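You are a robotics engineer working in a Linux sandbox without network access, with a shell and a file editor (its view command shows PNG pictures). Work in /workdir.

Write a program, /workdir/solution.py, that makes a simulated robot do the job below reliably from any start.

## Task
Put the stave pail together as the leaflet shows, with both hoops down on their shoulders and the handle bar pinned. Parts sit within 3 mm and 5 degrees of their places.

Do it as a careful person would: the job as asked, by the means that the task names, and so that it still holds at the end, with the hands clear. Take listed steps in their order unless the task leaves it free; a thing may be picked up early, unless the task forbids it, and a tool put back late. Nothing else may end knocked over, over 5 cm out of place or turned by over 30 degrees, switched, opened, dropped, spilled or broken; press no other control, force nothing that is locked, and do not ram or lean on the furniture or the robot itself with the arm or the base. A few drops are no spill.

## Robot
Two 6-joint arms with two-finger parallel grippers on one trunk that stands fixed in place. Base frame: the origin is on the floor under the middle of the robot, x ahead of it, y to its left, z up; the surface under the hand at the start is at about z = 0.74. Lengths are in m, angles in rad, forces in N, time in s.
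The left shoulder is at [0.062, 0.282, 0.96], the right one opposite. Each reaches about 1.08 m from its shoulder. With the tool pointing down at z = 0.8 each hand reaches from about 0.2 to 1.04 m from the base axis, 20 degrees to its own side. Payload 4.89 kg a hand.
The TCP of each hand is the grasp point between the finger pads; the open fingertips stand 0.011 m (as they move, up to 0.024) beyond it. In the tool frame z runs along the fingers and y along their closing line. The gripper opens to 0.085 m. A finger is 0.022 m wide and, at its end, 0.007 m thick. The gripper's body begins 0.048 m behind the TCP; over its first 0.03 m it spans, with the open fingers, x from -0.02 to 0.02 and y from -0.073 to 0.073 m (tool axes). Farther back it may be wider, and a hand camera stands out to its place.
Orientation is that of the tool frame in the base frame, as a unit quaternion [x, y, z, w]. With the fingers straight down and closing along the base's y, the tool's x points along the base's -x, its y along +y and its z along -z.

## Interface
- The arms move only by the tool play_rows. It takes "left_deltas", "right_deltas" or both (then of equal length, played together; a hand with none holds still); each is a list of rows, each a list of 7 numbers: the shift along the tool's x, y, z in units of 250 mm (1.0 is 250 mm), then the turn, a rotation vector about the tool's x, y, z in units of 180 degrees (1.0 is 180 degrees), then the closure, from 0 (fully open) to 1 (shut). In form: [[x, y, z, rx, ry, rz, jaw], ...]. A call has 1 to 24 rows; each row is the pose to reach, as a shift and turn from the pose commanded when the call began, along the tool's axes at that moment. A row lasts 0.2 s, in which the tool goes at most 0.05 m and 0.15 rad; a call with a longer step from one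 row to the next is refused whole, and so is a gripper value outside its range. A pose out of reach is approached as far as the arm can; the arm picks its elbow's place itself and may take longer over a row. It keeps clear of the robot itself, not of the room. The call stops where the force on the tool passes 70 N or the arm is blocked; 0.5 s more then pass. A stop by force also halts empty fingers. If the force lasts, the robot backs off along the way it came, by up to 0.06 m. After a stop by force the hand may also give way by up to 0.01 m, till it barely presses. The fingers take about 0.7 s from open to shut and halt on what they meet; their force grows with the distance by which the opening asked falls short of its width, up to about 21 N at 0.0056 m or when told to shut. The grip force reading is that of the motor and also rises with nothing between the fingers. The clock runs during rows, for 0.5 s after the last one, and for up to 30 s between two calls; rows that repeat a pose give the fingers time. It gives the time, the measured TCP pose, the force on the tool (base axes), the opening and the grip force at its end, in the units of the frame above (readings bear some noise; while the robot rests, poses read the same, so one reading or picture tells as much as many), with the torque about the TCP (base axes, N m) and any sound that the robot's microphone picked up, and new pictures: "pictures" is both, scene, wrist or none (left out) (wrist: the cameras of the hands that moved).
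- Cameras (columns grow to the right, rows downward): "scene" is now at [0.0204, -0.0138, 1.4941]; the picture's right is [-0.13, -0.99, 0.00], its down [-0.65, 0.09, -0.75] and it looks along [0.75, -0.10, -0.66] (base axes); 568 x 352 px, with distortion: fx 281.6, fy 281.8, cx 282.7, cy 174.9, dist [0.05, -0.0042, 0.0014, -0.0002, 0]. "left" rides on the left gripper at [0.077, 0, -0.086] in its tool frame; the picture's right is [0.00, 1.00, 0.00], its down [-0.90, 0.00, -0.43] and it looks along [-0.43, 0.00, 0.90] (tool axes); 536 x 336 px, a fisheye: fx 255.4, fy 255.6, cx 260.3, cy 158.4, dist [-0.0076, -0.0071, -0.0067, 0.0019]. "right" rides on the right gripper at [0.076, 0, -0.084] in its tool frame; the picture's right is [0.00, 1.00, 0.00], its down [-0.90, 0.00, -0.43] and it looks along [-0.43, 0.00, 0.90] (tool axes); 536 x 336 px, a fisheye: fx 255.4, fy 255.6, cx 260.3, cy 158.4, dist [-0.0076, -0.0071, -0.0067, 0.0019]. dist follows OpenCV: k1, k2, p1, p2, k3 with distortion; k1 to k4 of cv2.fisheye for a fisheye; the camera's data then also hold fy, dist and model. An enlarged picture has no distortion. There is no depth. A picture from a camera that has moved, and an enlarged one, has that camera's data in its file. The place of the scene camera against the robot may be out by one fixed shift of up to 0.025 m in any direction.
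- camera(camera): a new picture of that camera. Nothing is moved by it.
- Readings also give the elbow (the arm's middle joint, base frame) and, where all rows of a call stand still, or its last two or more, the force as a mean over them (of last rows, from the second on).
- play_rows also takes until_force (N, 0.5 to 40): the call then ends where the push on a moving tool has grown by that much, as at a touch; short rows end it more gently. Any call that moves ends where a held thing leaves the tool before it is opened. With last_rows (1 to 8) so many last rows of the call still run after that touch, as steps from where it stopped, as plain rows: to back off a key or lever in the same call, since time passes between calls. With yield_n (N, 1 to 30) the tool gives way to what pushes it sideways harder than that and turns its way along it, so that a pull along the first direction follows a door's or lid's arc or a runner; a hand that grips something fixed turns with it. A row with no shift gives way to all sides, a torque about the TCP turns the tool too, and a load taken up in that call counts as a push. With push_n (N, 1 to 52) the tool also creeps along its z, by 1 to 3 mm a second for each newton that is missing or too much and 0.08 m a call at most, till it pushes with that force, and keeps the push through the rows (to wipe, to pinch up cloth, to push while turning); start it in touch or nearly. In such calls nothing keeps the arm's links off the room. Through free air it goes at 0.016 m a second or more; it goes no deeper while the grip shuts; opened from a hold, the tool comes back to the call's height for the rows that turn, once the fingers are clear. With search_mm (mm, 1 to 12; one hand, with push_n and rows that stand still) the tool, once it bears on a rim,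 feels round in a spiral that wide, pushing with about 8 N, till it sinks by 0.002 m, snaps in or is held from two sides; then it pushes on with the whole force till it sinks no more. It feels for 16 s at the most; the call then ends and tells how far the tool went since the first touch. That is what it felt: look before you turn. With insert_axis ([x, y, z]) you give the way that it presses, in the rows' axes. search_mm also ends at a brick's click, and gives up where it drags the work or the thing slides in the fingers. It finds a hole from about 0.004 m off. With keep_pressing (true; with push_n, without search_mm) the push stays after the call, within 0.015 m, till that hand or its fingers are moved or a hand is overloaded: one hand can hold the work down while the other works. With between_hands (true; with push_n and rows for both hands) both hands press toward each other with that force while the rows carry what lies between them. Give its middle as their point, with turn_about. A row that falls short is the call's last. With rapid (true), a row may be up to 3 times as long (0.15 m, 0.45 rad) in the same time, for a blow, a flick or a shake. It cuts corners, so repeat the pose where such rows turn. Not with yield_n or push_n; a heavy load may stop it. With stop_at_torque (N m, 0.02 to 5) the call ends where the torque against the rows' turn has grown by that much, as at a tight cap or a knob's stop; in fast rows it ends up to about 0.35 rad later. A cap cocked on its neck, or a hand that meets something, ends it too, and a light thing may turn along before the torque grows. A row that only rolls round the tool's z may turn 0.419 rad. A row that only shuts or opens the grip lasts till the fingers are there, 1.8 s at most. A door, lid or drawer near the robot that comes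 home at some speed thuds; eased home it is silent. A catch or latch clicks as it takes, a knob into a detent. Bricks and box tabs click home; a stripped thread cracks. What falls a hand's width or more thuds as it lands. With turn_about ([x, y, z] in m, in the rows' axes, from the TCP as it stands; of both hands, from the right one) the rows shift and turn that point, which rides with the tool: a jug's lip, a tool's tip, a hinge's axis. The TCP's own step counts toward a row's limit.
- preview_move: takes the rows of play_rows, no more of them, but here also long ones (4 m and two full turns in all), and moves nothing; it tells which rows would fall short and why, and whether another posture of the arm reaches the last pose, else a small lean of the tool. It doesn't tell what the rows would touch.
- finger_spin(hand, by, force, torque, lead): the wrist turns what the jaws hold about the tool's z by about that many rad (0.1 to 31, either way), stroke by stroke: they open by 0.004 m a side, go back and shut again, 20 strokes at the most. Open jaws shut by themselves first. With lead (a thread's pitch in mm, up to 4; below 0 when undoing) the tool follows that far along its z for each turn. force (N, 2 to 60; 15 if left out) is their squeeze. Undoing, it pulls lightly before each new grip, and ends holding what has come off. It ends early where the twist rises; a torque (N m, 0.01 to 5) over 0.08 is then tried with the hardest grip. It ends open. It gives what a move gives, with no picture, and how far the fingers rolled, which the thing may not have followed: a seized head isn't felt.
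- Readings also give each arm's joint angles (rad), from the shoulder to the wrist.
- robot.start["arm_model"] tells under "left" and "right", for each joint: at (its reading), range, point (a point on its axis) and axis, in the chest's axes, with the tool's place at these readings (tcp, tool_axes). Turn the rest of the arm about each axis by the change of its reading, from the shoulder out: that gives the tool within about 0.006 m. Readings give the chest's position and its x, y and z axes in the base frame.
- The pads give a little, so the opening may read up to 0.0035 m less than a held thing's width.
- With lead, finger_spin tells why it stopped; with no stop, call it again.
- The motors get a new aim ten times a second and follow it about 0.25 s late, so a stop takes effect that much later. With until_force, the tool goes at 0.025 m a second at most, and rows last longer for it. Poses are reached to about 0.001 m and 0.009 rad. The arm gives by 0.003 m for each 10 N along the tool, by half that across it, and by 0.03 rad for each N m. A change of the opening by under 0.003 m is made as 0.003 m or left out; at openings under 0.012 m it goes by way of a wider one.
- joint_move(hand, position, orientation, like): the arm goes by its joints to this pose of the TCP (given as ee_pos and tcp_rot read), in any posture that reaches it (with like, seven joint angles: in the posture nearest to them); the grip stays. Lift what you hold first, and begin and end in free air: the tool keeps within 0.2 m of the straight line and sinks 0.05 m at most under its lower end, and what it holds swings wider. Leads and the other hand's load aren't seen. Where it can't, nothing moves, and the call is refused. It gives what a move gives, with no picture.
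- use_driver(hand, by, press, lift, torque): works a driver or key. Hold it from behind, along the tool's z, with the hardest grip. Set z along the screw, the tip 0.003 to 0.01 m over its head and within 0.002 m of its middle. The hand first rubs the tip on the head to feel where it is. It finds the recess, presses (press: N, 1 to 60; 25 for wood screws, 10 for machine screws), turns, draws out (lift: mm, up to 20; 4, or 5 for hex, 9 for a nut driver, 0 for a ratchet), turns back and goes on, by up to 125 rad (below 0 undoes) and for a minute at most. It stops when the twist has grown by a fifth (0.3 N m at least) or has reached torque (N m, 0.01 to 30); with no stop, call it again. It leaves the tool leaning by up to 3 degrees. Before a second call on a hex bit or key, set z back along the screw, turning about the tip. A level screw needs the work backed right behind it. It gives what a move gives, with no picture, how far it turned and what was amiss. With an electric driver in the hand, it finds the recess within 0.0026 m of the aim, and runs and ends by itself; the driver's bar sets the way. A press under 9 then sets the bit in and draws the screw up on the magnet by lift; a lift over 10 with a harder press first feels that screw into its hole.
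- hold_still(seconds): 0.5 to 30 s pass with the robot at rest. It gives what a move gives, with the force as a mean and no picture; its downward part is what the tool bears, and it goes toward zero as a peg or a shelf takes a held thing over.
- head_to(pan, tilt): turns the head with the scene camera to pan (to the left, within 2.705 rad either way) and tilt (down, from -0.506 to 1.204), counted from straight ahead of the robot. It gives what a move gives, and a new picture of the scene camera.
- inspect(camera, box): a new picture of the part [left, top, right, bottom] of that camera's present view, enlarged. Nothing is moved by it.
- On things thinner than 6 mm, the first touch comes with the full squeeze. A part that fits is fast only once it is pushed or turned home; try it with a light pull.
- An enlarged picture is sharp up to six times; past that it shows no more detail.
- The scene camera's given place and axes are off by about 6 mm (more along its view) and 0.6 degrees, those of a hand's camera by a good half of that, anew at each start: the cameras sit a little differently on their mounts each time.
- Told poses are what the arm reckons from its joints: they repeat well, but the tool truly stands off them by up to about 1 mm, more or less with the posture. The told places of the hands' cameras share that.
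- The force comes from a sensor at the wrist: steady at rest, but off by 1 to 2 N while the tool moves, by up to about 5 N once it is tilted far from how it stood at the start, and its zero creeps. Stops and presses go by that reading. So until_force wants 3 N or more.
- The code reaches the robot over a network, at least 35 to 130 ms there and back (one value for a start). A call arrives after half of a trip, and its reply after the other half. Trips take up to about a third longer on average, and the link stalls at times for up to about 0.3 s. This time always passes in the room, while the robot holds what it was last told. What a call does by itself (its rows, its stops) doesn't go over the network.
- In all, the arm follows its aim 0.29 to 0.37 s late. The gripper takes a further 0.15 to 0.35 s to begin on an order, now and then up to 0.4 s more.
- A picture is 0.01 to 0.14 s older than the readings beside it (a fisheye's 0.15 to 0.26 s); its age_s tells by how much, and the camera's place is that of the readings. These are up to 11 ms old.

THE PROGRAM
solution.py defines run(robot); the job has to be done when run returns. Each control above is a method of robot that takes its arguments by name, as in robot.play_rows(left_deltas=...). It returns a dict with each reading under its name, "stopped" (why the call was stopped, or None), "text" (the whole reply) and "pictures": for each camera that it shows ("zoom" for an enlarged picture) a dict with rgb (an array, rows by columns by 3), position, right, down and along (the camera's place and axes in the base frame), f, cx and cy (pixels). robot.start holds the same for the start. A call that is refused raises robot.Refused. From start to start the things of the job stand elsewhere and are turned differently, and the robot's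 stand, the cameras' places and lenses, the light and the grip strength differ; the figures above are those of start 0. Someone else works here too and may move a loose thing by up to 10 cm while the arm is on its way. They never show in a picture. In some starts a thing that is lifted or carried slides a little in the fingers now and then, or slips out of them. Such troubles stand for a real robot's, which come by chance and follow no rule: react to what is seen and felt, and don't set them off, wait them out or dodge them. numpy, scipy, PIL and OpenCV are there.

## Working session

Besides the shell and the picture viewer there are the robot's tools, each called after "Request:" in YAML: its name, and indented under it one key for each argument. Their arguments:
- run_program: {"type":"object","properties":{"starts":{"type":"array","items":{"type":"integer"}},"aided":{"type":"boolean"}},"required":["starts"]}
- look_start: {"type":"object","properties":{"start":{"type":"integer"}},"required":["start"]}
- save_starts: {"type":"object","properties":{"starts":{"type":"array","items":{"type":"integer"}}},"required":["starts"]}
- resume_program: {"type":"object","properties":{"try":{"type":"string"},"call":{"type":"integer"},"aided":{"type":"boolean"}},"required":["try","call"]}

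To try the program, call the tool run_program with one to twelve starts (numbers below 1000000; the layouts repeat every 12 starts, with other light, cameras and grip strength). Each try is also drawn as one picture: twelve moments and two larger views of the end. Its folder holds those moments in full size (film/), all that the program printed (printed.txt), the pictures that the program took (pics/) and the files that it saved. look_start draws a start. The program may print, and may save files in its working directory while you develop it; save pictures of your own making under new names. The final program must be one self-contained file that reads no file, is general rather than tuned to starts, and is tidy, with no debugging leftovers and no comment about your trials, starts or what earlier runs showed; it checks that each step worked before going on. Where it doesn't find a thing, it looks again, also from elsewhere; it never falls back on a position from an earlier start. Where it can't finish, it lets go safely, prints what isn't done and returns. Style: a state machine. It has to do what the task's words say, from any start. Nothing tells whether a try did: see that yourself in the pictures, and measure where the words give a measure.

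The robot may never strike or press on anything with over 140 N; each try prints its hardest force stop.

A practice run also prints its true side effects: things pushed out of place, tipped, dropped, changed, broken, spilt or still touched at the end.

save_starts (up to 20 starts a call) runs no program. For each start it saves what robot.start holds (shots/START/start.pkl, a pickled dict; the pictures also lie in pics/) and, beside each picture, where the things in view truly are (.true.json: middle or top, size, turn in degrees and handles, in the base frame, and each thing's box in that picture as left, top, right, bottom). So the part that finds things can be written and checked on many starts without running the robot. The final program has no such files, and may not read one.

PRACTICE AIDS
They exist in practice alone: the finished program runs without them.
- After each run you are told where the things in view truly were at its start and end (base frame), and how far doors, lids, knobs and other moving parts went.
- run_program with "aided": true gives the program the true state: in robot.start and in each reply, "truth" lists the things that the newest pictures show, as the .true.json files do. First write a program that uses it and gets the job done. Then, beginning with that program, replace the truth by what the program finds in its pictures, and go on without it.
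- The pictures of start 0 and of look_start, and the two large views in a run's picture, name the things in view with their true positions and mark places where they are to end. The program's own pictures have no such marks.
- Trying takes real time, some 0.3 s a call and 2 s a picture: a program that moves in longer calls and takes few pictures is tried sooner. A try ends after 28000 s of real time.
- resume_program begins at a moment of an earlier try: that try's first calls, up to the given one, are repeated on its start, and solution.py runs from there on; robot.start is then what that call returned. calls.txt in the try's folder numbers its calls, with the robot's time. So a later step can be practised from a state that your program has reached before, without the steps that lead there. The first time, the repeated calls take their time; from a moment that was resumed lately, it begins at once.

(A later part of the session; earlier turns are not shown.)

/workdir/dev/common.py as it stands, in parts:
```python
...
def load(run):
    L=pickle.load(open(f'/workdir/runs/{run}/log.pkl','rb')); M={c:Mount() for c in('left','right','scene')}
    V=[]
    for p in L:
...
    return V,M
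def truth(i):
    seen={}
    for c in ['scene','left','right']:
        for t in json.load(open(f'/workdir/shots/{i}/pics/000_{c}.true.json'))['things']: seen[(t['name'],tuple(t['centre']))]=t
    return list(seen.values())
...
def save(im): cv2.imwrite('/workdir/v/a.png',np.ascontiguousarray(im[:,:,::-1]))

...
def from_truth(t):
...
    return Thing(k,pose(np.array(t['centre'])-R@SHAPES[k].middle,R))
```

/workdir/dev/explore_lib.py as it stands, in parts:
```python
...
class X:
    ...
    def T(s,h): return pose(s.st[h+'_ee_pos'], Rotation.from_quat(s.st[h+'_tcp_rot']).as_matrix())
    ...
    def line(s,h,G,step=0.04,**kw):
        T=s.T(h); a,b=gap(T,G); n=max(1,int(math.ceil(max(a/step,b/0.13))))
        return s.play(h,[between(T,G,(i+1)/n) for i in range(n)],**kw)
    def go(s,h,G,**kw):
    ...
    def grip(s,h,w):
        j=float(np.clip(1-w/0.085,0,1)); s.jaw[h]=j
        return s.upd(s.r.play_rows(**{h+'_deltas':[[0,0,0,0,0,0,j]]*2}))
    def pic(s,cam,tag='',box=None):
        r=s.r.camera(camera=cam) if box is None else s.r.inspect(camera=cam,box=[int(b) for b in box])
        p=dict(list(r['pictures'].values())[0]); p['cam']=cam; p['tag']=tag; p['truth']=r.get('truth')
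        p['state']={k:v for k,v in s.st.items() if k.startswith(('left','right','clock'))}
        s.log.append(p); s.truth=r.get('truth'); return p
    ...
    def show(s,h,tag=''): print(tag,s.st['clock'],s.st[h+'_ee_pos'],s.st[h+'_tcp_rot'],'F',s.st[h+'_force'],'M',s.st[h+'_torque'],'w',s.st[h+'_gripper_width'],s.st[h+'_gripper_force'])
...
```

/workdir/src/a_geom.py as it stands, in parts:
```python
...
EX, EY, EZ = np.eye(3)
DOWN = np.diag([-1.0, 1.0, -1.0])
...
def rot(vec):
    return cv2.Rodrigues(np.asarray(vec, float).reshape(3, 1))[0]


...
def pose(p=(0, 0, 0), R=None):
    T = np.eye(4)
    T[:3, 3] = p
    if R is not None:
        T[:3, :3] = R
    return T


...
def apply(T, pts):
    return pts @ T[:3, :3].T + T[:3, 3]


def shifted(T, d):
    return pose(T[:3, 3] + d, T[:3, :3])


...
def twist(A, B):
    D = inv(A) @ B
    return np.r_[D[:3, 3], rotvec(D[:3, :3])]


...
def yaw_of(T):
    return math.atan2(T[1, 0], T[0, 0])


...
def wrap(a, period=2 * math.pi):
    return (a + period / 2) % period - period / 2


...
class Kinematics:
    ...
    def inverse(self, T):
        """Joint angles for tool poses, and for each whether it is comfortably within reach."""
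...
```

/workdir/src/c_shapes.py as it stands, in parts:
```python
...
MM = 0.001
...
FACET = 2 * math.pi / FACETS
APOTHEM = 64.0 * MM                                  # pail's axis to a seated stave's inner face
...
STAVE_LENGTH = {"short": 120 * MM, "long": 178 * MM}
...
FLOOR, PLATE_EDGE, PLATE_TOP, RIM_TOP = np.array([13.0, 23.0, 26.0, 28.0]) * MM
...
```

```bash
cd /workdir && cat src/c_shapes.py src/d_fit.py
```

```text
from b_camera import *  # dev

# ------------------------------------------------------- shapes of the parts

MM = 0.001
FACETS = 12
FACET = 2 * math.pi / FACETS
APOTHEM = 64.0 * MM                                  # pail's axis to a seated stave's inner face
STAVE_RADII = np.array([80.0, 77.3, 74.5]) * MM      # outer face: foot, middle and top section
SHOULDERS = np.array([42.0, 88.0]) * MM
STAVE_LENGTH = {"short": 120 * MM, "long": 178 * MM}
EYE_Z, EYE = 157 * MM, 15.2 * MM                     # the square hole of a long stave
FLOOR, PLATE_EDGE, PLATE_TOP, RIM_TOP = np.array([13.0, 23.0, 26.0, 28.0]) * MM
PLATE_FLAT, PLATE, RIM = np.array([61.5, 63.5, 82.3]) * MM
HOOPS = {"wide": [80.3 * MM, 24 * MM], "narrow": [77.8 * MM, 15 * MM]}     # outer radius, height
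HOOP_WALL = 1.4 * MM
BAR_SIDE, BAR_END, BAR_NECK, BAR_HOLE = np.array([14.0, 97.0, -81.0, 81.0]) * MM
PIN_SHAFT, PIN_HEAD, PIN_R, PIN_HEAD_R = np.array([28.0, 26.0, 3.1, 6.5]) * MM
RACK = np.array([90, 55.5, 9, 21, 52, 27, 3.5]) * MM
BLOCK = np.array([20.0, 22.0]) * MM


class Shape:
    """A solid made of convex pieces: edge samples for fitting, planes for hiding, points for clearance."""

    def __init__(self, pieces, step=4 * MM, edges=True):
        self.pieces = [np.asarray(p, float) for p in pieces]
        hulls = [ConvexHull(p) for p in self.pieces]
        planes = [np.unique(np.round(h.equations, 6), axis=0) for h in hulls]
        most = max(len(p) for p in planes)
        self.planes = np.array([np.vstack([p] + [p[:1]] * (most - len(p))) for p in planes])
        corners = np.vstack(self.pieces)
        self.low, self.high = corners.min(0), corners.max(0)
        self.middle = (self.low + self.high) / 2
        self.radius = np.linalg.norm(corners - self.middle, axis=1).max()
        self.edges = np.zeros((0, 13))
        skin = []
        for i, hull in enumerate(hulls):
            skin.append(hull_skin(hull, step))
            if edges:
                rows = hull_edges(hull, step)
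                buried = np.delete(self.depths(rows[:, :3]), i, 1) < 0.2 * MM
                self.edges = np.vstack([self.edges, rows[~buried.any(1)]])
        skin = np.vstack(skin)
        self.skin = skin[np.unique(np.round(skin / (0.7 * step)), axis=0, return_index=True)[1]]

    def depths(self, pts):
        """For each point and piece, how far outside it the point lies (negative inside)."""
        flat = self.planes.reshape(-1, 4)
        return (pts @ flat[:, :3].T + flat[:, 3]).reshape(len(pts), *self.planes.shape[:2]).max(2)

    def hides(self, eye, pts, grow):
        """Whether the solid, grown by `grow`, lies between the eye and each point."""
        flat = self.planes.reshape(-1, 4)
        start = flat[:, :3] @ eye + flat[:, 3] - grow
        rate = (pts - eye) @ flat[:, :3].T
        t = -start / np.where(np.abs(rate) < 1e-9, 1e-9, rate)
        size = (len(pts),) + self.planes.shape[:2]
        enter = np.where(rate < 0, t, 0.0).reshape(size).max(2)
        leave = np.where(rate >= 0, t, 1.0).reshape(size).min(2)
        return (enter < np.minimum(leave, 1.0)).any(1)

    def add_line(self, a, b, n1, n2, crease=0.0, step=4 * MM):
        self.edges = np.vstack([self.edges, edge_rows(np.array(a, float), np.array(b, float), n1, n2, crease, step)])

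    def add_circle(self, centre, radius, up, out, crease=0.0, count=72):
        """An edge round z whose faces look along z by `up` and away from the axis by `out`."""
        a = (np.arange(count) + 0.5) * 2 * math.pi / count
        r = np.column_stack([np.cos(a), np.sin(a), 0 * a])
        rows = np.column_stack([centre + radius * r, np.cross(EZ, r), 0 * r + up * EZ, out * r, 0 * a + crease])
        self.edges = np.vstack([self.edges, rows])


def edge_rows(a, b, n1, n2, crease, step):
    """Samples along an edge: point, direction, both faces' normals, weight where it is no outline."""
    count = max(1, round(np.linalg.norm(b - a) / step))
    t = (np.arange(count)[:, None] + 0.5) / count
    return np.hstack([a + t * (b - a), np.tile(np.r_[unit(b - a), n1, n2, crease], (count, 1))])


def hull_edges(hull, step):
    rows = []
    for i, (corners, others) in enumerate(zip(hull.simplices, hull.neighbors)):
        for k, j in enumerate(others):
            n1, n2 = hull.equations[i, :3], hull.equations[j, :3]
            a, b = hull.points[np.delete(corners, k)]
            if j > i and n1 @ n2 < 0.9998 and np.linalg.norm(a - b) > 0.6 * step:
                rows.append(edge_rows(a, b, n1, n2, 0.0, step))
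    return np.vstack(rows + [np.zeros((0, 13))])


def hull_skin(hull, step):
    pts = [hull.points]
    for a, b, c in hull.points[hull.simplices]:
        n = int(max(np.linalg.norm(b - a), np.linalg.norm(c - a), np.linalg.norm(c - b)) / (0.7 * step)) + 1
        u, v = np.nonzero(np.add.outer(np.arange(n + 1), np.arange(n + 1)) <= n)
        pts.append(a + np.outer(u / n, b - a) + np.outer(v / n, c - a))
    return np.vstack(pts)


def cuboid(x, y, z):
    return np.array([[a, b, c] for a in x for b in y for c in z], float)


def layers(*rings):
    """Corners of a convex piece from (outline in x and y, z) pairs."""
    return np.vstack([np.column_stack([ring, np.full(len(ring), z)]) for ring, z in rings])


def polygon(radius, count, turn=0.0):
    a = turn + np.arange(count) * 2 * math.pi / count
    return radius * np.column_stack([np.cos(a), np.sin(a)])


def ring_pieces(outer, inner, z0, z1, count=18):
    o, i = polygon(outer, count), polygon(inner, count)
    quads = [np.array([o[k - 1], o[k], i[k], i[k - 1]]) for k in range(count)]
    return [layers((q, z0), (q, z1)) for q in quads]


def stave_outline(radius, inset=0.0, seam=0.2 * MM):
    half = FACET / 2
    side = seam + inset
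    a = np.linspace(-1, 1, 5) * (half - side / radius)
    arc = np.column_stack([np.sin(a), np.cos(a)]) * (radius - inset) - [0, APOTHEM]
    x = (APOTHEM + inset / 2) * math.tan(half) - side
    return np.vstack([arc, [[x, inset / 2], [-x, inset / 2]]])


def stave_shape(kind):
    """x across, y from the inner face outward, z from the foot up."""
    top = STAVE_LENGTH[kind]
    foot, waist, neck = (stave_outline(r) for r in STAVE_RADII)
    shape = Shape([layers((stave_outline(STAVE_RADII[0], 1.6 * MM), 0), (foot, 2 * MM), (foot, SHOULDERS[0])),
                   layers((waist, SHOULDERS[0]), (waist, SHOULDERS[1])),
                   layers((neck, SHOULDERS[1]), (neck, top - 4.5 * MM), (stave_outline(STAVE_RADII[2], 2 * MM), top))])
    e = shape.edges
    step = (np.abs(e[:, 2, None] - SHOULDERS).min(1) < 0.1 * MM) & (e[:, 1] > 8 * MM)
    e[step, 12] = 1.0
    if kind == "long":
        h = EYE / 2
        for y, n in ((0.0, -EY), (STAVE_RADII[2] - APOTHEM - 0.3 * MM, EY)):
            for s in (-1, 1):
                shape.add_line((s * h, y, EYE_Z - h), (s * h, y, EYE_Z + h), n, n, 1.0, 3 * MM)
                shape.add_line((-h, y, EYE_Z + s * h), (h, y, EYE_Z + s * h), n, n, 1.0, 3 * MM)
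    return shape


def bottom_shape():
    corner = 1 / math.cos(FACET / 2)
    plate, top = polygon(PLATE * corner, FACETS, FACET / 2), polygon(PLATE_FLAT * corner, FACETS, FACET / 2)
    disc = polygon(RIM - MM, 18)
    core = layers((plate, FLOOR), (plate, PLATE_EDGE), (top, PLATE_TOP))
    shape = Shape([core, layers((disc, 0), (disc, FLOOR))] + ring_pieces(RIM, RIM - HOOP_WALL, 0, RIM_TOP), edges=False)
    rows = hull_edges(ConvexHull(core), 5 * MM)
    rows = rows[np.abs(rows[:, 5]) < 0.1]
    rows[:, 12] = 0.5
    shape.edges = rows
    shape.add_circle(RIM_TOP * EZ, RIM, 1, 1, count=96)
    shape.add_circle(0 * EZ, RIM, -1, 1, count=96)
    return shape


def hoop_shape(kind):
    radius, height = HOOPS[kind]
    shape = Shape(ring_pieces(radius, radius - HOOP_WALL, 0, height), edges=False)
    for z, up in ((height, 1), (0, -1)):
        shape.add_circle(z * EZ, radius, up, 1)
        shape.add_circle(z * EZ, radius - HOOP_WALL, up, -1)
    return shape


def bar_shape():
    """x from the head to the tip, z along the pin's hole."""
    h = BAR_SIDE / 2
    shaft = np.vstack([cuboid((BAR_NECK, BAR_END - 4.5 * MM), (-h, h), (-h, h)),
                       cuboid((BAR_END,), (-4.2 * MM, 4.2 * MM), (-4.2 * MM, 4.2 * MM))])
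    shape = Shape([cuboid((-BAR_END, BAR_NECK), (-15 * MM, 15 * MM), (-h, h)), shaft])
    for up in (-1, 1):
        shape.add_circle(np.array([BAR_HOLE, 0, up * h]), 3.6 * MM, up, 0, 1.0, 12)
    return shape


def pin_shape():
    """z from the tip to the head."""
    disc = lambda r: polygon(r, 16)
    top = PIN_SHAFT + PIN_HEAD
    return Shape([layers((disc(1.9 * MM), 0), (disc(PIN_R), 4 * MM), (disc(PIN_R), PIN_SHAFT)),
                  layers((disc(PIN_HEAD_R), PIN_SHAFT), (disc(PIN_HEAD_R), top - 2.5 * MM), (disc(4.7 * MM), top))],
                 step=2 * MM)


def rack_shape():
    length, width, floor, top, outer, inner, rail = RACK
    x = (-length, length)
    rails = [cuboid(x, (y - rail, y + rail), (floor, top)) for y in (-outer, -inner, inner, outer)]
    return Shape([cuboid(x, (-width, width), (0, floor))] + rails, step=5 * MM)


def part_shapes():
    shapes = {kind: stave_shape(kind) for kind in STAVE_LENGTH}
    shapes.update({kind: hoop_shape(kind) for kind in HOOPS})
    block = Shape([cuboid((-BLOCK[0], BLOCK[0]), (-BLOCK[0], BLOCK[0]), (0, BLOCK[1]))])
    shapes.update(bottom=bottom_shape(), bar=bar_shape(), pin=pin_shape(), rack=rack_shape(), block=block)
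    return shapes


SHAPES = part_shapes()


class Thing:
    def __init__(self, kind, T, shape=None):
        self.kind, self.T, self.shape = kind, T, shape or SHAPES[kind]
        self.score = 0.0

    @property
    def middle(self):
        return apply(self.T, self.shape.middle)

    @property
    def skin(self):
        return apply(self.T, self.shape.skin)

    def at(self, T):
        return Thing(self.kind, T, self.shape)


# ------------------------------------------------------ shape of the gripper

def fingertip(width):
    """How far the fingertips stand beyond the TCP at this opening."""
    return math.sqrt((57.5 * MM) ** 2 - (width / 2 - 5.5 * MM) ** 2) - 33 * MM


def gripper_boxes(width):
    """Rows of (x0, x1, y0, y1, z0, z1) in the tool frame, for y >= 0; the pad comes first."""
    h, tip = width / 2 / MM, fingertip(width) / MM
    return MM * np.array([
        (-11, 11, h, h + 7, tip - 38, tip),
        (-7.5, 7.5, h + 6, h + 13.5, tip - 40, tip - 5),
        (-13.5, 13.5, h + 1, h + 18, tip - 50, tip - 38),
        (-14, 14, h + 1, h + 31, tip - 60, tip - 44),
        (-19.5, 19.5, h / 2, h + 14, -90, tip - 56),
        (-14, 14, h, min(h + 41, 75), tip - 76, tip - 58),
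        (-14, 14, 0, 62 + 0.3 * h, -100, tip - 74),
        (-19.5, 19.5, 0, 42, -100, -48),
        (-40, 40, 0, 42, -205, -88),
        (-57, -35, 0, 17, -127, -78),
        (35, 103, 0, 17, -130, -78)])
from c_shapes import *  # dev

# ------------------------------------------------------------------ colours

TABLE_COLOUR = np.array([100.0, 122.0, 106.0])


def ramp(v, low, high):
    return np.clip((v - low) / (high - low), 0, 1)


def cached(function):
    def lookup(view):
        if function.__name__ not in view.cache:
            view.cache[function.__name__] = function(view)
        return view.cache[function.__name__]
    return lookup


@cached
def balanced(view):
    """The picture with its colour cast and brightness set by the green of the table."""
    rgb = cv2.GaussianBlur(view.rgb.astype(np.float32), (0, 0), 0.7)
    thin = rgb[::3, ::3].reshape(-1, 3) + 6
    r, g, b = np.log(thin).T
    green = (r - g < 0.08) & (g > b) & (g > 4.1) & (2 * g - r - b > 0.13)
    if green.mean() > 0.08:
        view.mount.table_colour = np.median(thin[green], 0) - 6
    return rgb * (TABLE_COLOUR / view.mount.table_colour).astype(np.float32)


@cached
def colours(view):
    """Per pixel, from 0 to 1: any wood, pale wood, red, table, paper."""
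    r, g, b = cv2.split(balanced(view))
    warmth = (r - b) / (r + b + 20)
    wood = ramp(warmth, 0.09, 0.17) * ramp((r - g) / (r + g + 20), -0.01, 0.02)
    hue = (g - b) / np.maximum(r - b, 8)
    pine = wood * ramp(hue - 0.001 * (np.clip(r, 110, 215) - 200), 0.52, 0.58)
    red = ramp((r - g) / (r + g + 20), 0.14, 0.2) * ramp(hue, 0.27, 0.2)
    table = ramp((g - r) / (r + g + 20), 0.01, 0.04) * ramp((g - b) / (g + b + 20), -0.005, 0.02)
    paper = ramp(warmth, 0.13, 0.07) * ramp(np.minimum(r, b), 130, 150) * (1 - table)
    return cv2.merge([wood, pine, red, table]), paper


WOOD, PINE, RED, TABLE = range(4)


@cached
def contrast(view):
    """Channels in which a part's edge stands out and a shadow's edge hardly does."""
    r, g, b = cv2.split(balanced(view))
    return cv2.merge([0.13 * (r + g + b), r - g, 0.8 * (g - b)])


@cached
def unmasked(view):
    """1 where a hand camera sees past its own gripper and inside its image circle."""
    mask = np.ones(view.rgb.shape[:2], np.uint8)
    if view.model == "fisheye":
        lit = (cv2.blur(view.rgb, (3, 3)).max(2) > 14).astype(np.uint8)
        v, u = np.indices(mask.shape)
        rim = np.hypot(u - view.centre[0], v - view.centre[1]) > 0.9 * view.focal[0]
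        mask[rim & (cv2.erode(lit, np.ones((7, 7))) == 0)] = 0
    for tool, width in view.grippers:
        for box in gripper_boxes(width):
            for side in (-1, 1):
                corners = apply(tool, cuboid(box[:2] + [-MM, MM], side * (box[2:4] + [-MM, MM]), box[4:] + [-MM, MM]))
                if apply(inv(view.pose), corners)[:, 2].min() > 0.01:
                    paint(mask, view, corners, 0)
    return mask.astype(np.float32)


def paint(image, view, corners, value):
    px = np.clip(view.project(corners), -4000, 4000)
    cv2.fillConvexPoly(image, cv2.convexHull(np.round(px * 8).astype(np.int32)), value, shift=3)


def silhouette(view, things):
    mask = np.zeros(view.rgb.shape[:2], np.uint8)
    for thing in things:
        for piece in thing.shape.pieces:
            paint(mask, view, apply(thing.T, piece), 1)
    return mask


# -------------------------------------------------------------- edge fitting

def hidden_by(things, eye, pts, grow=0.7 * MM):
    hidden = np.zeros(len(pts), bool)
    if len(things) and len(pts):
        sight = unit(pts - eye)
        to = np.array([t.middle for t in things]) - eye
        miss = (to * to).sum(1) - (sight @ to.T) ** 2
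        near = miss < np.array([t.shape.radius + grow for t in things]) ** 2
        for k in np.nonzero(near.any(0))[0]:
            rows = np.nonzero(near[:, k] & ~hidden)[0]
            back = inv(things[k].T)
            hidden[rows] = things[k].shape.hides(apply(back, eye), apply(back, pts[rows]), grow)
    return hidden


class Outline:
    """The edge samples of a thing that one view can see."""

    def __init__(self, thing, view, others):
        self.thing, self.view = thing, view
        eye = view.pose[:3, 3]
        local = apply(inv(thing.T), eye)
        e = thing.shape.edges
        sight = unit(local - e[:, :3])
        a, b = (e[:, 6:9] * sight).sum(1), (e[:, 9:12] * sight).sum(1)
        rim = a * b < 0
        keep = rim | ((e[:, 12] > 0) & (np.maximum(a, b) > 0.2))
        keep &= np.abs((e[:, 3:6] * sight).sum(1)) < 0.97
        e, rim, sight = e[keep], rim[keep], sight[keep]
        world = apply(thing.T, e[:, :3])
        px = view.project(world)
        rows = np.nonzero(view.inside(px, 4) & ((world - eye) @ view.pose[:3, 2] > 0.03))[0]
        if len(rows):
            rows = rows[sample(unmasked(view), px[rows]) > 0.99]
            rows = rows[~thing.shape.hides(local, e[rows, :3] + 2 * MM * sight[rows], -0.3 * MM)]
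            rows = rows[~hidden_by(others, eye, world[rows] + 1.5 * MM * unit(eye - world[rows]))]
        self.edges, self.rim = e[rows], rim[rows]
        self.weight = np.where(self.rim, 1.0, self.edges[:, 12])
        self.scale = np.linalg.norm(thing.middle - eye) / view.focal[0]

    def __len__(self):
        return len(self.edges)

    def locate(self):
        """Pixels, outward normals and the normal shift in pixels per metre in the camera's axes."""
        to_camera = inv(self.view.pose) @ self.thing.T
        R = to_camera[:3, :3]
        c = apply(to_camera, self.edges[:, :3])
        px = self.view.pixels(c[:, None] + 1e-4 * np.vstack([np.zeros(3), np.eye(3)]))
        slope = (px[:, 1:] - px[:, :1]) * 1e4
        along = unit(np.einsum("nk,nkj->nj", self.edges[:, 3:6] @ R.T, slope))
        normal = along[:, ::-1] * [1, -1]
        rate = np.einsum("nkj,nj->nk", slope, normal)
        sign = np.where((rate * ((self.edges[:, 6:9] + self.edges[:, 9:12]) @ R.T)).sum(1) < 0, -1.0, 1.0)[:, None]
        return c, px[:, 0], normal * sign, rate * sign

    def search(self, reach):
        """Look along each sample's normal for the picture's edge: offset in pixels and how clear it is."""
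        c, px, normal, rate = self.locate()
        n = int(np.clip(math.ceil(reach / self.scale), 2, 30))
        line = px[:, None] + np.arange(-n - 2, n + 3)[None, :, None] * normal[:, None]
        side = normal[:, None, ::-1] * [1.0, -1.0]
        image = contrast(self.view)
        profile = sample(image, line + side) + sample(image, line - side)
        strength = np.linalg.norm(profile[:, 2:] - profile[:, :-2], axis=2) / 4
        free = sample(unmasked(self.view), line) > 0.99
        strength *= free[:, 2:] & free[:, :-2]
        mid, before, after = strength[:, 1:-1], strength[:, :-2], strength[:, 2:]
        steps = np.arange(-n, n + 1)
        own = sample(colours(self.view)[0], line[:, 2:-2] - 2.5 * normal[:, None])
        plausible = np.where(self.rim[:, None], 1 - 0.85 * own[..., TABLE], 1.0)
        merit = np.sqrt(mid) * plausible * ((mid >= before) & (mid > after)) * np.exp(-0.6 * (steps / n) ** 2)
        best = merit.argmax(1)
        rows = np.arange(len(px))
        m, lo, hi = mid[rows, best], before[rows, best], after[rows, best]
        offset = steps[best] + np.clip(0.5 * (lo - hi) / np.minimum(lo - 2 * m + hi, -1e-6), -0.5, 0.5)
        clear = ramp(m, 1.0, 5.0) * plausible[rows, best] * (merit[rows, best] > 0)
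        return c, rate, offset, clear

    def equations(self, reach):
        """Weighted rows for the thing's twist about its middle and for the camera's twist."""
        c, rate, offset, clear = self.search(reach)
        R = (inv(self.view.pose) @ self.thing.T)[:3, :3]
        local = rate @ R
        own = np.hstack([local, np.cross(self.edges[:, :3] - self.thing.shape.middle, local)])
        camera = -np.hstack([rate, np.cross(c, rate)])
        noise = math.hypot(0.7, 0.25 * MM / self.scale)
        band = max(reach / self.scale / 2.5, 0.8)
        return own, camera, offset, clear * self.weight / noise ** 2, np.full(len(c), band)

    def support(self):
        """Per sample, from 0 to 1: whether the picture has an edge where the model has it."""
        tolerance = max(0.9, 0.6 * MM / self.scale)
        _, _, offset, clear = self.search(2.5 * tolerance * self.scale)
        return clear * np.exp(-0.5 * (offset / tolerance) ** 2)


def outlines(thing, views, others=()):
    others = [o for o in others if o is not thing]
    found = [Outline(thing, view, others) for view in views if view.inside(view.project(thing.middle), -thing.shape.radius * view.focal[0] / 0.2)]
    return [o for o in found if len(o) >= 4]


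def robust_step(J, offset, weight, band, stiffness, pull):
    """Solve J d = offset with outliers faded out, under the prior |stiffness (d - pull)|."""
    prior = stiffness.T @ stiffness
    d = np.zeros(J.shape[1])
    for _ in range(4):
        w = 0.25 * weight / (1 + ((offset - J @ d) / band) ** 2) ** 2
        H = (J.T * w) @ J + prior
        d = np.linalg.solve(H, (J.T * w) @ offset + prior @ pull)
    return d, H


def move_about_middle(thing, d):
    middle = pose(thing.shape.middle)
    thing.T = nudged(thing.T @ middle, d) @ inv(middle)


FREE = (0.02, 0.02, 0.02, 0.3, 0.3, 0.3)
FLAT = (0.02, 0.02, 0.001, 0.003, 0.003, 0.3)


def fit(thing, views, others=(), reaches=(8, 5, 3, 2, 1.2), spread=FREE):
    """Move a thing onto its edges in the views. `spread` says how far it may be off, in its own axes."""
    middle = pose(thing.shape.middle)
    start = thing.T @ middle
    stiffness = np.diag(1 / np.array(spread))
    seen = []
    for k, reach in enumerate(reaches):
        if k % 2 == 0:
            seen = outlines(thing, views, others)
        if not seen:
            break
        J, _, offset, weight, band = map(np.concatenate, zip(*[o.equations(reach * MM) for o in seen]))
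        d, _ = robust_step(J, offset, weight, band, stiffness, twist(thing.T @ middle, start))
        move_about_middle(thing, d)
    return judge(thing, seen)


def judge(thing, seen):
    """Share of the visible edges that the pictures bear out."""
    total = sum(o.weight.sum() for o in seen)
    thing.evidence = sum(o.support() @ o.weight for o in seen)
    thing.visible = total
    thing.score = thing.evidence / (total + 10)
    return thing.score


def calibrate(things, spreads, views, others=(), reaches=(8, 5, 3, 2, 1.5, 1.2)):
    """Fit the things and the cameras' mounts together."""
    mounts = list({id(v.mount): v.mount for v in views}.values())
    starts = [t.T @ pose(t.shape.middle) for t in things]
    stiffness = np.diag(1 / np.concatenate(list(spreads) + [(0.004,) * 3 + (0.007,) * 3] * len(mounts)))
    for reach in reaches:
        rows = []
        for i, thing in enumerate(things):
            for o in outlines(thing, views, list(things) + list(others)):
                own, camera, *rest = o.equations(reach * MM)
                J = np.zeros((len(own), len(stiffness)))
                k = len(things) + mounts.index(o.view.mount)
                J[:, 6 * i:6 * i + 6], J[:, 6 * k:6 * k + 6] = own, camera
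                rows.append([J] + rest)
        pull = [twist(t.T @ pose(t.shape.middle), s) for t, s in zip(things, starts)]
        pull += [twist(m.T, np.eye(4)) for m in mounts]
        d, _ = robust_step(*map(np.concatenate, zip(*rows)), stiffness, np.concatenate(pull))
        d = d.reshape(-1, 6)
        for thing, step in zip(things, d):
            move_about_middle(thing, step)
        for mount, step in zip(mounts, d[len(things):]):
            mount.T = nudged(mount.T, step)
    for view in views:
        view.cache.pop("unmasked", None)
```

```bash
cd /workdir && cat dev/explore_lib.py dev/common.py dev/sheet.py; cat solution.py; ls runs; python3 -c "
import json
d=json.load(open('shots/10/pics/000_scene.true.json'))
print(json.dumps(d)[:2500])
"
```

```text
import sys, time, pickle
sys.path.insert(0,'/workdir/src')
from a_geom import *
class X:
    def __init__(s, robot):
        s.r=robot; st=robot.start; s.st=dict(st); s.log=[]; s.t0=time.time()
        am=st.get('arm_model') or pickle.load(open('/workdir/shots/0/start.pkl','rb'))['arm_model']
        ch=pose(st['chest position'], np.array(st['chest axes']).T)
        s.k={h:Kinematics(am[h],ch) for h in ('left','right')}
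        s.jaw={h:(0.0 if st[h+'_gripper_width']>0.08 else 1.0) for h in ('left','right')}
        s.truth=st.get('truth')
    def T(s,h): return pose(s.st[h+'_ee_pos'], Rotation.from_quat(s.st[h+'_tcp_rot']).as_matrix())
    def q(s,h): return np.array(s.st[h+'_joint angles'])[Kinematics.JOINTS]
    def upd(s,r):
        s.st.update({k:v for k,v in r.items() if k!='pictures'}); s.last=r
        if r.get('stopped'): print('STOPPED',r['stopped'])
        return r
    def play(s,h,poses,jaw=None,hold=1,**kw):
        if jaw is not None: s.jaw[h]=jaw
        poses=list(poses)+[poses[-1]]*hold
        while poses:
            T=s.T(h); rows=[]
            for P in poses[:24]:
                d=twist(T,P); rows.append([*(d[:3]/0.25),*(d[3:]/math.pi),s.jaw[h]])
            poses=poses[24:]
            r=s.upd(s.r.play_rows(**{h+'_deltas':[[float(v) for v in x] for x in rows]},**kw))
            if r.get('stopped'): break
        return r
    def line(s,h,G,step=0.04,**kw):
        T=s.T(h); a,b=gap(T,G); n=max(1,int(math.ceil(max(a/step,b/0.13))))
        return s.play(h,[between(T,G,(i+1)/n) for i in range(n)],**kw)
    def go(s,h,G,**kw):
        q1,ok=s.k[h].inverse(G); q0=s.k[h].inverse(s.T(h))[0][0]
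        if not ok[0]: print('not ok',h,G[:3,3],q1)
        n=2
        while True:
            P=s.k[h].forward(np.linspace(q0,q1[0],n+1))[0]
            g=np.array([gap(P[i],P[i+1]) for i in range(n)]).max(0)
            if g[0]<0.045 and g[1]<0.135: break
            n+=1
        return s.play(h,list(P[1:]),**kw)
    def grip(s,h,w):
        j=float(np.clip(1-w/0.085,0,1)); s.jaw[h]=j
        return s.upd(s.r.play_rows(**{h+'_deltas':[[0,0,0,0,0,0,j]]*2}))
    def pic(s,cam,tag='',box=None):
        r=s.r.camera(camera=cam) if box is None else s.r.inspect(camera=cam,box=[int(b) for b in box])
        p=dict(list(r['pictures'].values())[0]); p['cam']=cam; p['tag']=tag; p['truth']=r.get('truth')
        p['state']={k:v for k,v in s.st.items() if k.startswith(('left','right','clock'))}
        s.log.append(p); s.truth=r.get('truth'); return p
    def save(s): pickle.dump(s.log,open('log.pkl','wb')); print('real time',time.time()-s.t0)
    def show(s,h,tag=''): print(tag,s.st['clock'],s.st[h+'_ee_pos'],s.st[h+'_tcp_rot'],'F',s.st[h+'_force'],'M',s.st[h+'_torque'],'w',s.st[h+'_gripper_width'],s.st[h+'_gripper_force'])
    def look(s,h,target,dist,az,el,roll=0.0):
        """camera at azimuth az, angle el from the vertical; target on the tool's z direction from the camera + 10 deg"""
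        d=-(heading(az)*math.sin(el)+EZ*math.cos(el))
        R=frame(d,heading(az+roll)+EZ*0.0)@rot(EY*0.17)
        return pose(np.array(target)-d*dist-R@np.array([0.077,0,-0.086]),R)
def px(p,X):
    c=np.array([p['right'],p['down'],p['along']])@(np.array(X)-p['position'])
    if p.get('model')=='fisheye':
        r=np.hypot(c[0],c[1]); t=math.atan2(r,c[2]); return p['cx']+p['f']*t*c[0]/r, p['cy']+p['f']*t*c[1]/r
    return p['cx']+p['f']*c[0]/c[2], p['cy']+p['f']*c[1]/c[2]
import sys,pickle,json,time; sys.path.insert(0,'/workdir/src'); sys.path.insert(0,'/workdir/dev')
from d_fit import *
from sheet import sheet
np.set_printoptions(precision=4,suppress=True,linewidth=160)
def toolT(p,h): return pose(p['state'][h+'_ee_pos'], Rotation.from_quat(p['state'][h+'_tcp_rot']).as_matrix())
def load(run):
    L=pickle.load(open(f'/workdir/runs/{run}/log.pkl','rb')); M={c:Mount() for c in('left','right','scene')}
    V=[]
    for p in L:
        v=View(p,M[p['cam']],[(toolT(p,h),p['state'][h+'_gripper_width']) for h in ('left','right')]); v.cam=p['cam']; v.tag=p['tag']; v.truth=p.get('truth'); v.state=p['state']; V.append(v)
    return V,M
def truth(i):
    seen={}
    for c in ['scene','left','right']:
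        for t in json.load(open(f'/workdir/shots/{i}/pics/000_{c}.true.json'))['things']: seen[(t['name'],tuple(t['centre']))]=t
    return list(seen.values())
def ortho(v,z,xr=(1.3,0.2),yr=(0.9,-0.9),s=0.002):
    x=np.arange(xr[0],xr[1],-s); y=np.arange(yr[0],yr[1],-s)
    P=np.stack(np.broadcast_arrays(x[:,None],y[None,:],z),-1)
    return sample(v.rgb,v.project(P))
def save(im): cv2.imwrite('/workdir/v/a.png',np.ascontiguousarray(im[:,:,::-1]))

def draw(v,things,others=(),scale=1,col=None,img=None):
    im=cv2.resize(v.rgb if img is None else img,None,fx=scale,fy=scale,interpolation=cv2.INTER_CUBIC)
    for t in things:
        for o in outlines(t,[v],list(things)+list(others)):
            s=o.support(); px=o.locate()[1]
            for p,q in zip(px,s):
                c=col or ((0,255,255) if q>0.5 else (0,0,255))
                x,y=((p+0.5)*scale-0.5).round().astype(int)
                im[y:y+1+(scale>1),x:x+1+(scale>1)]=c
    return im
KIND={'pail bottom':'bottom','short stave':'short','long stave':'long','wide hoop':'wide','narrow hoop':'narrow','handle bar':'bar'}
def from_truth(t):
    k=KIND[t['name']]; R=rot(EZ*math.radians(t['yaw']+(180 if 'stave' in t['name'] else 0)))
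    return Thing(k,pose(np.array(t['centre'])-R@SHAPES[k].middle,R))
import sys,pickle,cv2,numpy as np
def sheet(ims,out,cols=3,scale=1.0,labels=None):
    h=max(i.shape[0] for i in ims); w=max(i.shape[1] for i in ims); T=[]
    for n,i in enumerate(ims):
        c=np.zeros((h,w,3),np.uint8); c[:i.shape[0],:i.shape[1]]=i
        if scale!=1: c=cv2.resize(c,None,fx=scale,fy=scale,interpolation=cv2.INTER_CUBIC if scale>1 else cv2.INTER_AREA)
        if labels: cv2.putText(c,str(labels[n]),(3,14),0,0.5,(255,255,0),1)
        T.append(c)
    while len(T)%cols: T.append(T[0]*0)
    cv2.imwrite(out,np.vstack([np.hstack(T[j:j+cols]) for j in range(0,len(T),cols)])[:,:,::-1])
if __name__=='__main__':
    L=pickle.load(open(sys.argv[1]+'/log.pkl','rb'))
    idx=eval(sys.argv[2]) if len(sys.argv)>2 else range(len(L))
    sheet([L[i]['rgb'] for i in idx],'/workdir/v/a.png',int(sys.argv[3]) if len(sys.argv)>3 else 3,float(sys.argv[4]) if len(sys.argv)>4 else 1,[f"{i} {L[i].get('tag','')}" for i in idx])
import sys,os
sys.path.insert(0,'/workdir/dev')
from explore_lib import *
def run(robot):
    x=X(robot)
    def shots(h,P,tag,rad,views,dist=0.27):
        for az,el in views:
            G=x.look(h,P,dist,az,el)
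            if not x.k[h].inverse(G)[1][0]: continue
            x.go(h,G)
            p=x.pic(h,tag+'_full'); u,v=px(p,P); half=rad/dist*255
            u=np.clip(u,half,536-half); v=np.clip(v,half,336-half)
            x.pic(h,tag,[u-half,v-half,u+half,v+half])
    x.go('right',pose([0.4,-0.4,1.15],DOWN))
    A=[(3.14,0.0),(3.14,0.6),(1.9,0.6),(4.4,0.3)]
    shots('left',[0.689,0.017,0.755],'bottom',0.10,A+[(0.7,0.2)],0.3)
    shots('left',[0.527,0.04,0.747],'bar',0.11,A)
    shots('left',[0.80,0.04,0.747],'pin',0.04,[(3.14,0.0),(3.14,0.3),(2.0,0.2)],0.32)
    shots('left',[0.579,0.304,0.752],'wide',0.10,A)
    shots('left',[0.755,0.27,0.75],'rack',0.12,A,0.32)
    x.go('left',pose([0.4,0.4,1.15],DOWN))
    shots('right',[0.578,-0.296,0.747],'narrow',0.10,[(3.14,0.0),(3.14,0.6),(1.9,0.3),(4.4,0.3)],0.3)
    shots('right',[0.53,-0.095,0.75],'block',0.05,[(3.14,0.0),(3.14,0.6),(1.9,0.3)],0.3)
    shots('right',[0.689,0.017,0.755],'bottom',0.10,[(3.14,0.0),(3.14,0.6),(1.9,0.3),(4.4,0.5)],0.3)
    x.save()
002_start7
003_start6
004_start10
005_start10
006_start0
006_start1
006_start10
006_start11
006_start2
006_start3
006_start4
006_start5
006_start6
006_start7
006_start8
006_start9
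007_start10
{"time_s": 0.0, "things": [{"name": "pail bottom", "centre": [0.689, 0.017, 0.754], "size": [0.168, 0.168, 0.028], "yaw": -92.0, "tilt": 0, "foot_top_z": [0.74, 0.768], "box": [250, 165, 291, 197]}, {"name": "short stave", "centre": [0.515, -0.171, 0.8], "size": [0.041, 0.016, 0.12], "yaw": 173.0, "tilt": 0, "foot_top_z": [0.74, 0.86], "box": [319, 192, 328, 220]}, {"name": "short stave", "centre": [0.846, -0.074, 0.8], "size": [0.041, 0.016, 0.12], "yaw": 134.0, "tilt": 0, "foot_top_z": [0.74, 0.86], "box": [287, 135, 295, 159]}, {"name": "short stave", "centre": [0.626, -0.144, 0.8], "size": [0.041, 0.016, 0.12], "yaw": -139.0, "tilt": 0, "foot_top_z": [0.74, 0.86], "box": [306, 169, 318, 196]}, {"name": "long stave", "centre": [0.891, -0.195, 0.755], "size": [0.041, 0.016, 0.178], "yaw": -139.0, "tilt": 86, "foot_top_z": [0.739, 0.771], "box": [299, 139, 330, 157]}, {"name": "short stave", "centre": [0.878, -0.003, 0.8], "size": [0.041, 0.016, 0.12], "yaw": -44.0, "tilt": 0, "foot_top_z": [0.74, 0.86], "box": [270, 130, 279, 155]}, {"name": "short stave", "centre": [0.831, -0.351, 0.8], "size": [0.041, 0.016, 0.12], "yaw": -1.0, "tilt": 0, "foot_top_z": [0.74, 0.86], "box": [348, 139, 357, 161]}, {"name": "short stave", "centre": [0.908, 0.351, 0.8], "size": [0.041, 0.016, 0.12], "yaw": 24.0, "tilt": 0, "foot_top_z": [0.74, 0.86], "box": [192, 130, 203, 153]}, {"name": "short stave", "centre": [0.858, 0.421, 0.8], "size": [0.041, 0.016, 0.12], "yaw": 76.0, "tilt": 0, "foot_top_z": [0.74, 0.86], "box": [170, 137, 188, 160]}, {"name": "short stave", "centre": [0.883, 0.294, 0.8], "size": [0.041, 0.016, 0.12], "yaw": -20.0, "tilt": 0, "foot_top_z": [0.74, 0.86], "box": [202, 130, 215, 157]}, {"name": "long stave", "centre": [0.874, 0.073, 0.829], "size": [0.041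, 0.016, 0.178], "yaw": 54.0, "tilt": 0, "foot_top_z": [0.74, 0.918], "box": [252, 121, 263, 156]}, {"name": "short stave", "centre": [0.875, 0.186, 0.8], "size": [0.041, 0.016, 0.12], "yaw": -102.0, "tilt": 0, "foot_top_z": [0.74, 0.86], "box": [227, 132, 239, 156]}, {"name": "short stave", "centre": [0.813, 0.122, 0.8], "size": [0.041, 0.016, 0.12], "yaw": 8.0, "tilt": 0, "foot_top_z": [0.74, 0.86], "box": [242, 140, 249, 165]}, {"name": "wide hoop", "centre": [0.579, 0.304, 0.752], "size": [0.161, 0.161, 0.024], "yaw": -4.0, "tilt": 0, "foot_top_z": [0.74, 0.764], "box": [171, 186, 217, 224]}, {"name": "narrow hoop", "centre": [0.578, -0.296, 0.747], "size": [0.156, 0.156, 0.015], "yaw": 176.0, "t
```

View /workdir/runs/002_start7/leaf_d.png

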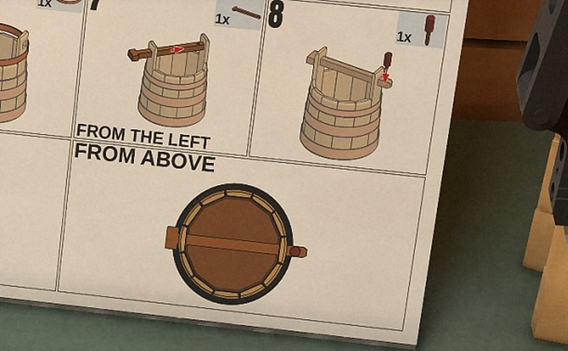

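```bash
cd /workdir && ls runs/002_start7 runs/003_start6 | head -60; python3 -c "
import cv2,numpy as np,glob
f=sorted(glob.glob('runs/002_start7/leaf_*.png')); print(f,[cv2.imread(x).shape for x in f])
ims=[cv2.imread(x) for x in f if x[-5] in 'abc']
cv2.imwrite('v/a.png',np.hstack(ims))
"
```

```text
runs/002_start7:
bar.png
bottom.png
calls.txt
film
film.png
hoopl.png
hoopr.png
leaf.png
leaf_a.png
leaf_b.png
leaf_c.png
leaf_d.png
pics
printed.txt
rackl.png
solution.py

runs/003_start6:
pics
['runs/002_start7/leaf_a.png', 'runs/002_start7/leaf_b.png', 'runs/002_start7/leaf_c.png', 'runs/002_start7/leaf_d.png'] [(351, 568, 3), (351, 568, 3), (351, 568, 3), (351, 568, 3)]
```

View /workdir/v/a.png

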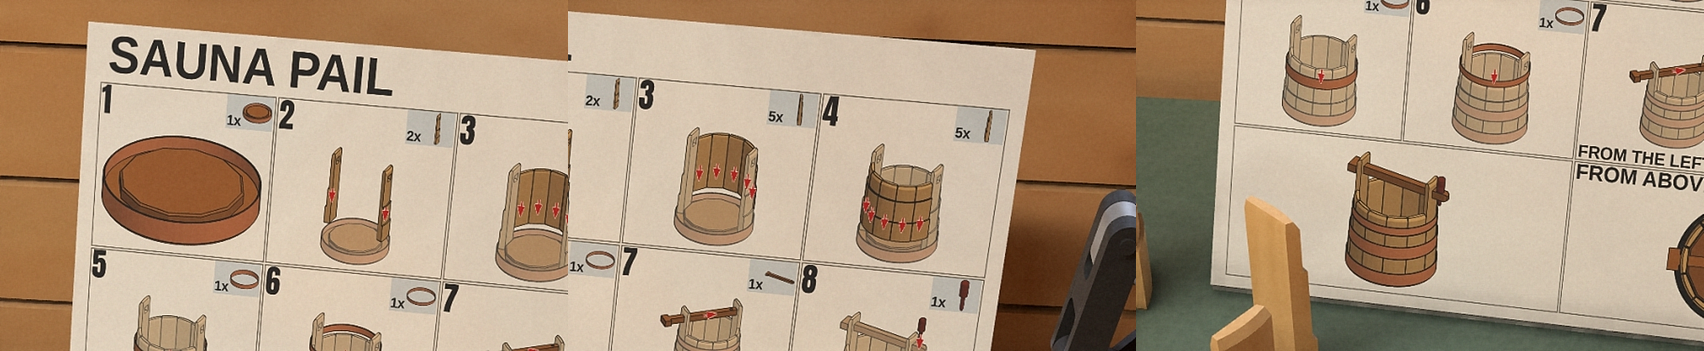

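Request:
look_start:
  start: 10

```text
clock: 0.0
left_ee_pos: [0.5719, 0.2714, 1.0304]
left_tcp_rot: [0.0, 1.0, 0.0, 0.001]
left_force: [0.0, 0.0, 0.0]
left_torque: [0.0, 0.0, 0.0]
left_gripper_width: 0.0851
left_gripper_force: 0.0
left_joint angles: [0.028, 0.093, 0.0, 1.765, 1.859, 1.571, 0.03]
left_elbow: [0.0991, 0.4121, 1.3831]
right_ee_pos: [0.5921, -0.1896, 1.0067]
right_tcp_rot: [0.0, 1.0, 0.0, 0.0]
right_force: [0.0, 0.0, 0.0]
right_torque: [0.0, 0.0, 0.0]
right_gripper_width: 0.0851
right_gripper_force: 0.1
right_joint angles: [0.176, 0.22, 0.0, 1.677, 1.897, 1.571, 0.176]
right_elbow: [0.1499, -0.3971, 1.3749]
chest position: [0.0001, 0.0001, 0.96]
chest axes: [[1.0, -0.0002, 0.0], [0.0002, 1.0, 0.0], [0.0, 0.0, 1.0]]
head pan, tilt: [-0.033, 0.806]
pictures: runs/008_start10/pics/000_scene.png, runs/008_start10/pics/000_right.png, runs/008_start10/pics/000_left.png
```

View /workdir/runs/008_start10/pics/000_scene.png

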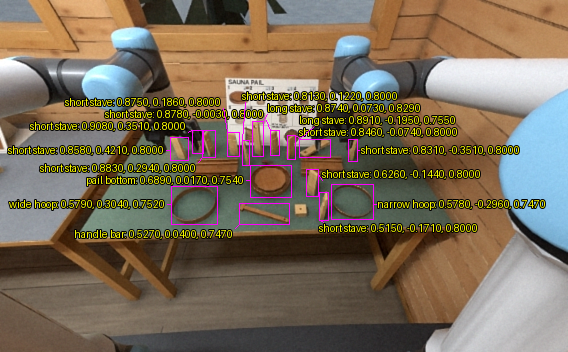

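```bash
cd /workdir && python3 - <<'E'
import sys; sys.path.insert(0,'dev')
from common import *
for t in truth(10): print(t['name'],t['centre'],t['yaw'],t['tilt'], {k:v for k,v in t.items() if k not in('name','centre','yaw','tilt','size','foot_top_z','box')})
E
```

```text
pail bottom [0.689, 0.017, 0.754] -92.0 0 {}
short stave [0.515, -0.171, 0.8] 173.0 0 {}
short stave [0.846, -0.074, 0.8] 134.0 0 {}
short stave [0.626, -0.144, 0.8] -139.0 0 {}
long stave [0.891, -0.195, 0.755] -139.0 86 {}
short stave [0.878, -0.003, 0.8] -44.0 0 {}
short stave [0.831, -0.351, 0.8] -1.0 0 {}
short stave [0.908, 0.351, 0.8] 24.0 0 {}
short stave [0.858, 0.421, 0.8] 76.0 0 {}
short stave [0.883, 0.294, 0.8] -20.0 0 {}
long stave [0.874, 0.073, 0.829] 54.0 0 {}
short stave [0.875, 0.186, 0.8] -102.0 0 {}
short stave [0.813, 0.122, 0.8] 8.0 0 {}
wide hoop [0.579, 0.304, 0.752] -4.0 0 {}
narrow hoop [0.578, -0.296, 0.747] 176.0 0 {}
handle bar [0.527, 0.04, 0.747] -112.0 0 {}
```

```bash
cd /workdir && python3 - <<'E'
import re
s=open('src/c_shapes.py').read()
s=s.replace("np.array([13.0, 23.0, 26.0, 28.0])","np.array([13.0, 24.0, 26.1, 28.0])")
s=s.replace("np.array([61.5, 63.5, 82.3])","np.array([61.9, 63.7, 82.6])")
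s=s.replace('"wide": [80.3 * MM','"wide": [80.1 * MM').replace("HOOP_WALL = 1.4","HOOP_WALL = 1.3")
s=s.replace("np.array([14.0, 97.0, -81.0, 81.0])","np.array([14.0, 97.3, -82.2, 81.2])")
s=s.replace("np.array([28.0, 26.0, 3.1, 6.5])","np.array([27.0, 26.0, 2.9, 6.8])")
s=s.replace("np.array([90, 55.5, 9, 21, 52, 27, 3.5])","np.array([92.6, 59.2, 9, 19.5, 52.75, 27.75, 3.5])")
s=s.replace("BLOCK = np.array([20.0, 22.0])","BLOCK = np.array([20.2, 22.0])")
open('src/c_shapes.py','w').write(s)
E
cat > solution.py <<'E'
import sys,os
sys.path.insert(0,'/workdir/dev')
from explore_lib import *
from common import *
def run(robot):
    x=X(robot)
    TT=truth(10)
    bottom=from_truth(TT[0]); st=[from_truth(t) for t in TT if 'stave' in t['name'] and t['tilt']==0]
    B=bottom.T; y0=wrap(yaw_of(B),FACET)
    B=pose(B[:3,3],rot(EZ*y0))
    def seat(k): return B@pose(R=rot(EZ*k*FACET))@pose([0,APOTHEM,FLOOR])
    def pick(p): 
        return min(st,key=lambda t:np.linalg.norm(t.T[:2,3]-p))
    def do(s,k,h,tilt=0.0,off=0.0):
        top=STAVE_LENGTH[s.kind]
        best=None
        for f in (0,math.pi):
            G=pose([off,5.25*MM,top-4*MM],rot(EY*tilt)@rot(EZ*f)@DOWN)
            q1,o1=x.k[h].inverse(s.T@G); q2,o2=x.k[h].inverse(seat(k)@G)
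            c=abs(q1[0,5])+abs(q2[0,5])+100*(not(o1[0] and o2[0]))
            if best is None or c<best[0]: best=(c,G)
        G=best[1]; print('cost',best[0])
        P=s.T@G; S=seat(k)@G
        hi=lambda T:pose([T[0,3],T[1,3],1.07+top-0.12],T[:3,:3])
        x.jaw[h]=1-0.04/0.085
        x.go(h,hi(P)); x.line(h,P); x.grip(h,0); x.show(h,'grip')
        x.line(h,hi(P)); x.go(h,hi(S)); x.line(h,shifted(S,EZ*(0.025 if k in(0,6) else 0.125)))
        x.line(h,shifted(S,-EZ*0.004),step=0.01,until_force=6); 
        d=twist(S,x.T(h))*1000; print('seat',k,d.round(1),x.st[h+'_force'],x.st[h+'_torque'],x.last['text'][:0])
        open('text.txt','a').write(x.last['text']+'\n')
        x.pic(h,f'in{k}')
        x.grip(h,0.024); open('text.txt','a').write(x.last['text']+'\n')
        x.line(h,shifted(S,EZ*0.1)); p=x.pic(h,f'after{k}')
        for t in p['truth']:
            if np.linalg.norm(np.array(t['centre'][:2])-B[:2,3])<0.09: print('   ',t['name'],t['centre'],t['yaw'],t['tilt'],t['foot_top_z'])
        print('   want',apply(seat(k),s.shape.middle))
        x.line(h,hi(S))
    x.go('right',pose([0.5,-0.35,1.1],DOWN))
    do(pick([0.874,0.073]),0,'left')
    do(pick([0.813,0.122]),-2,'left')
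    do(pick([0.875,0.186]),-1,'left',off=0.004)
    x.save()
E
```

```text
(no output)
```

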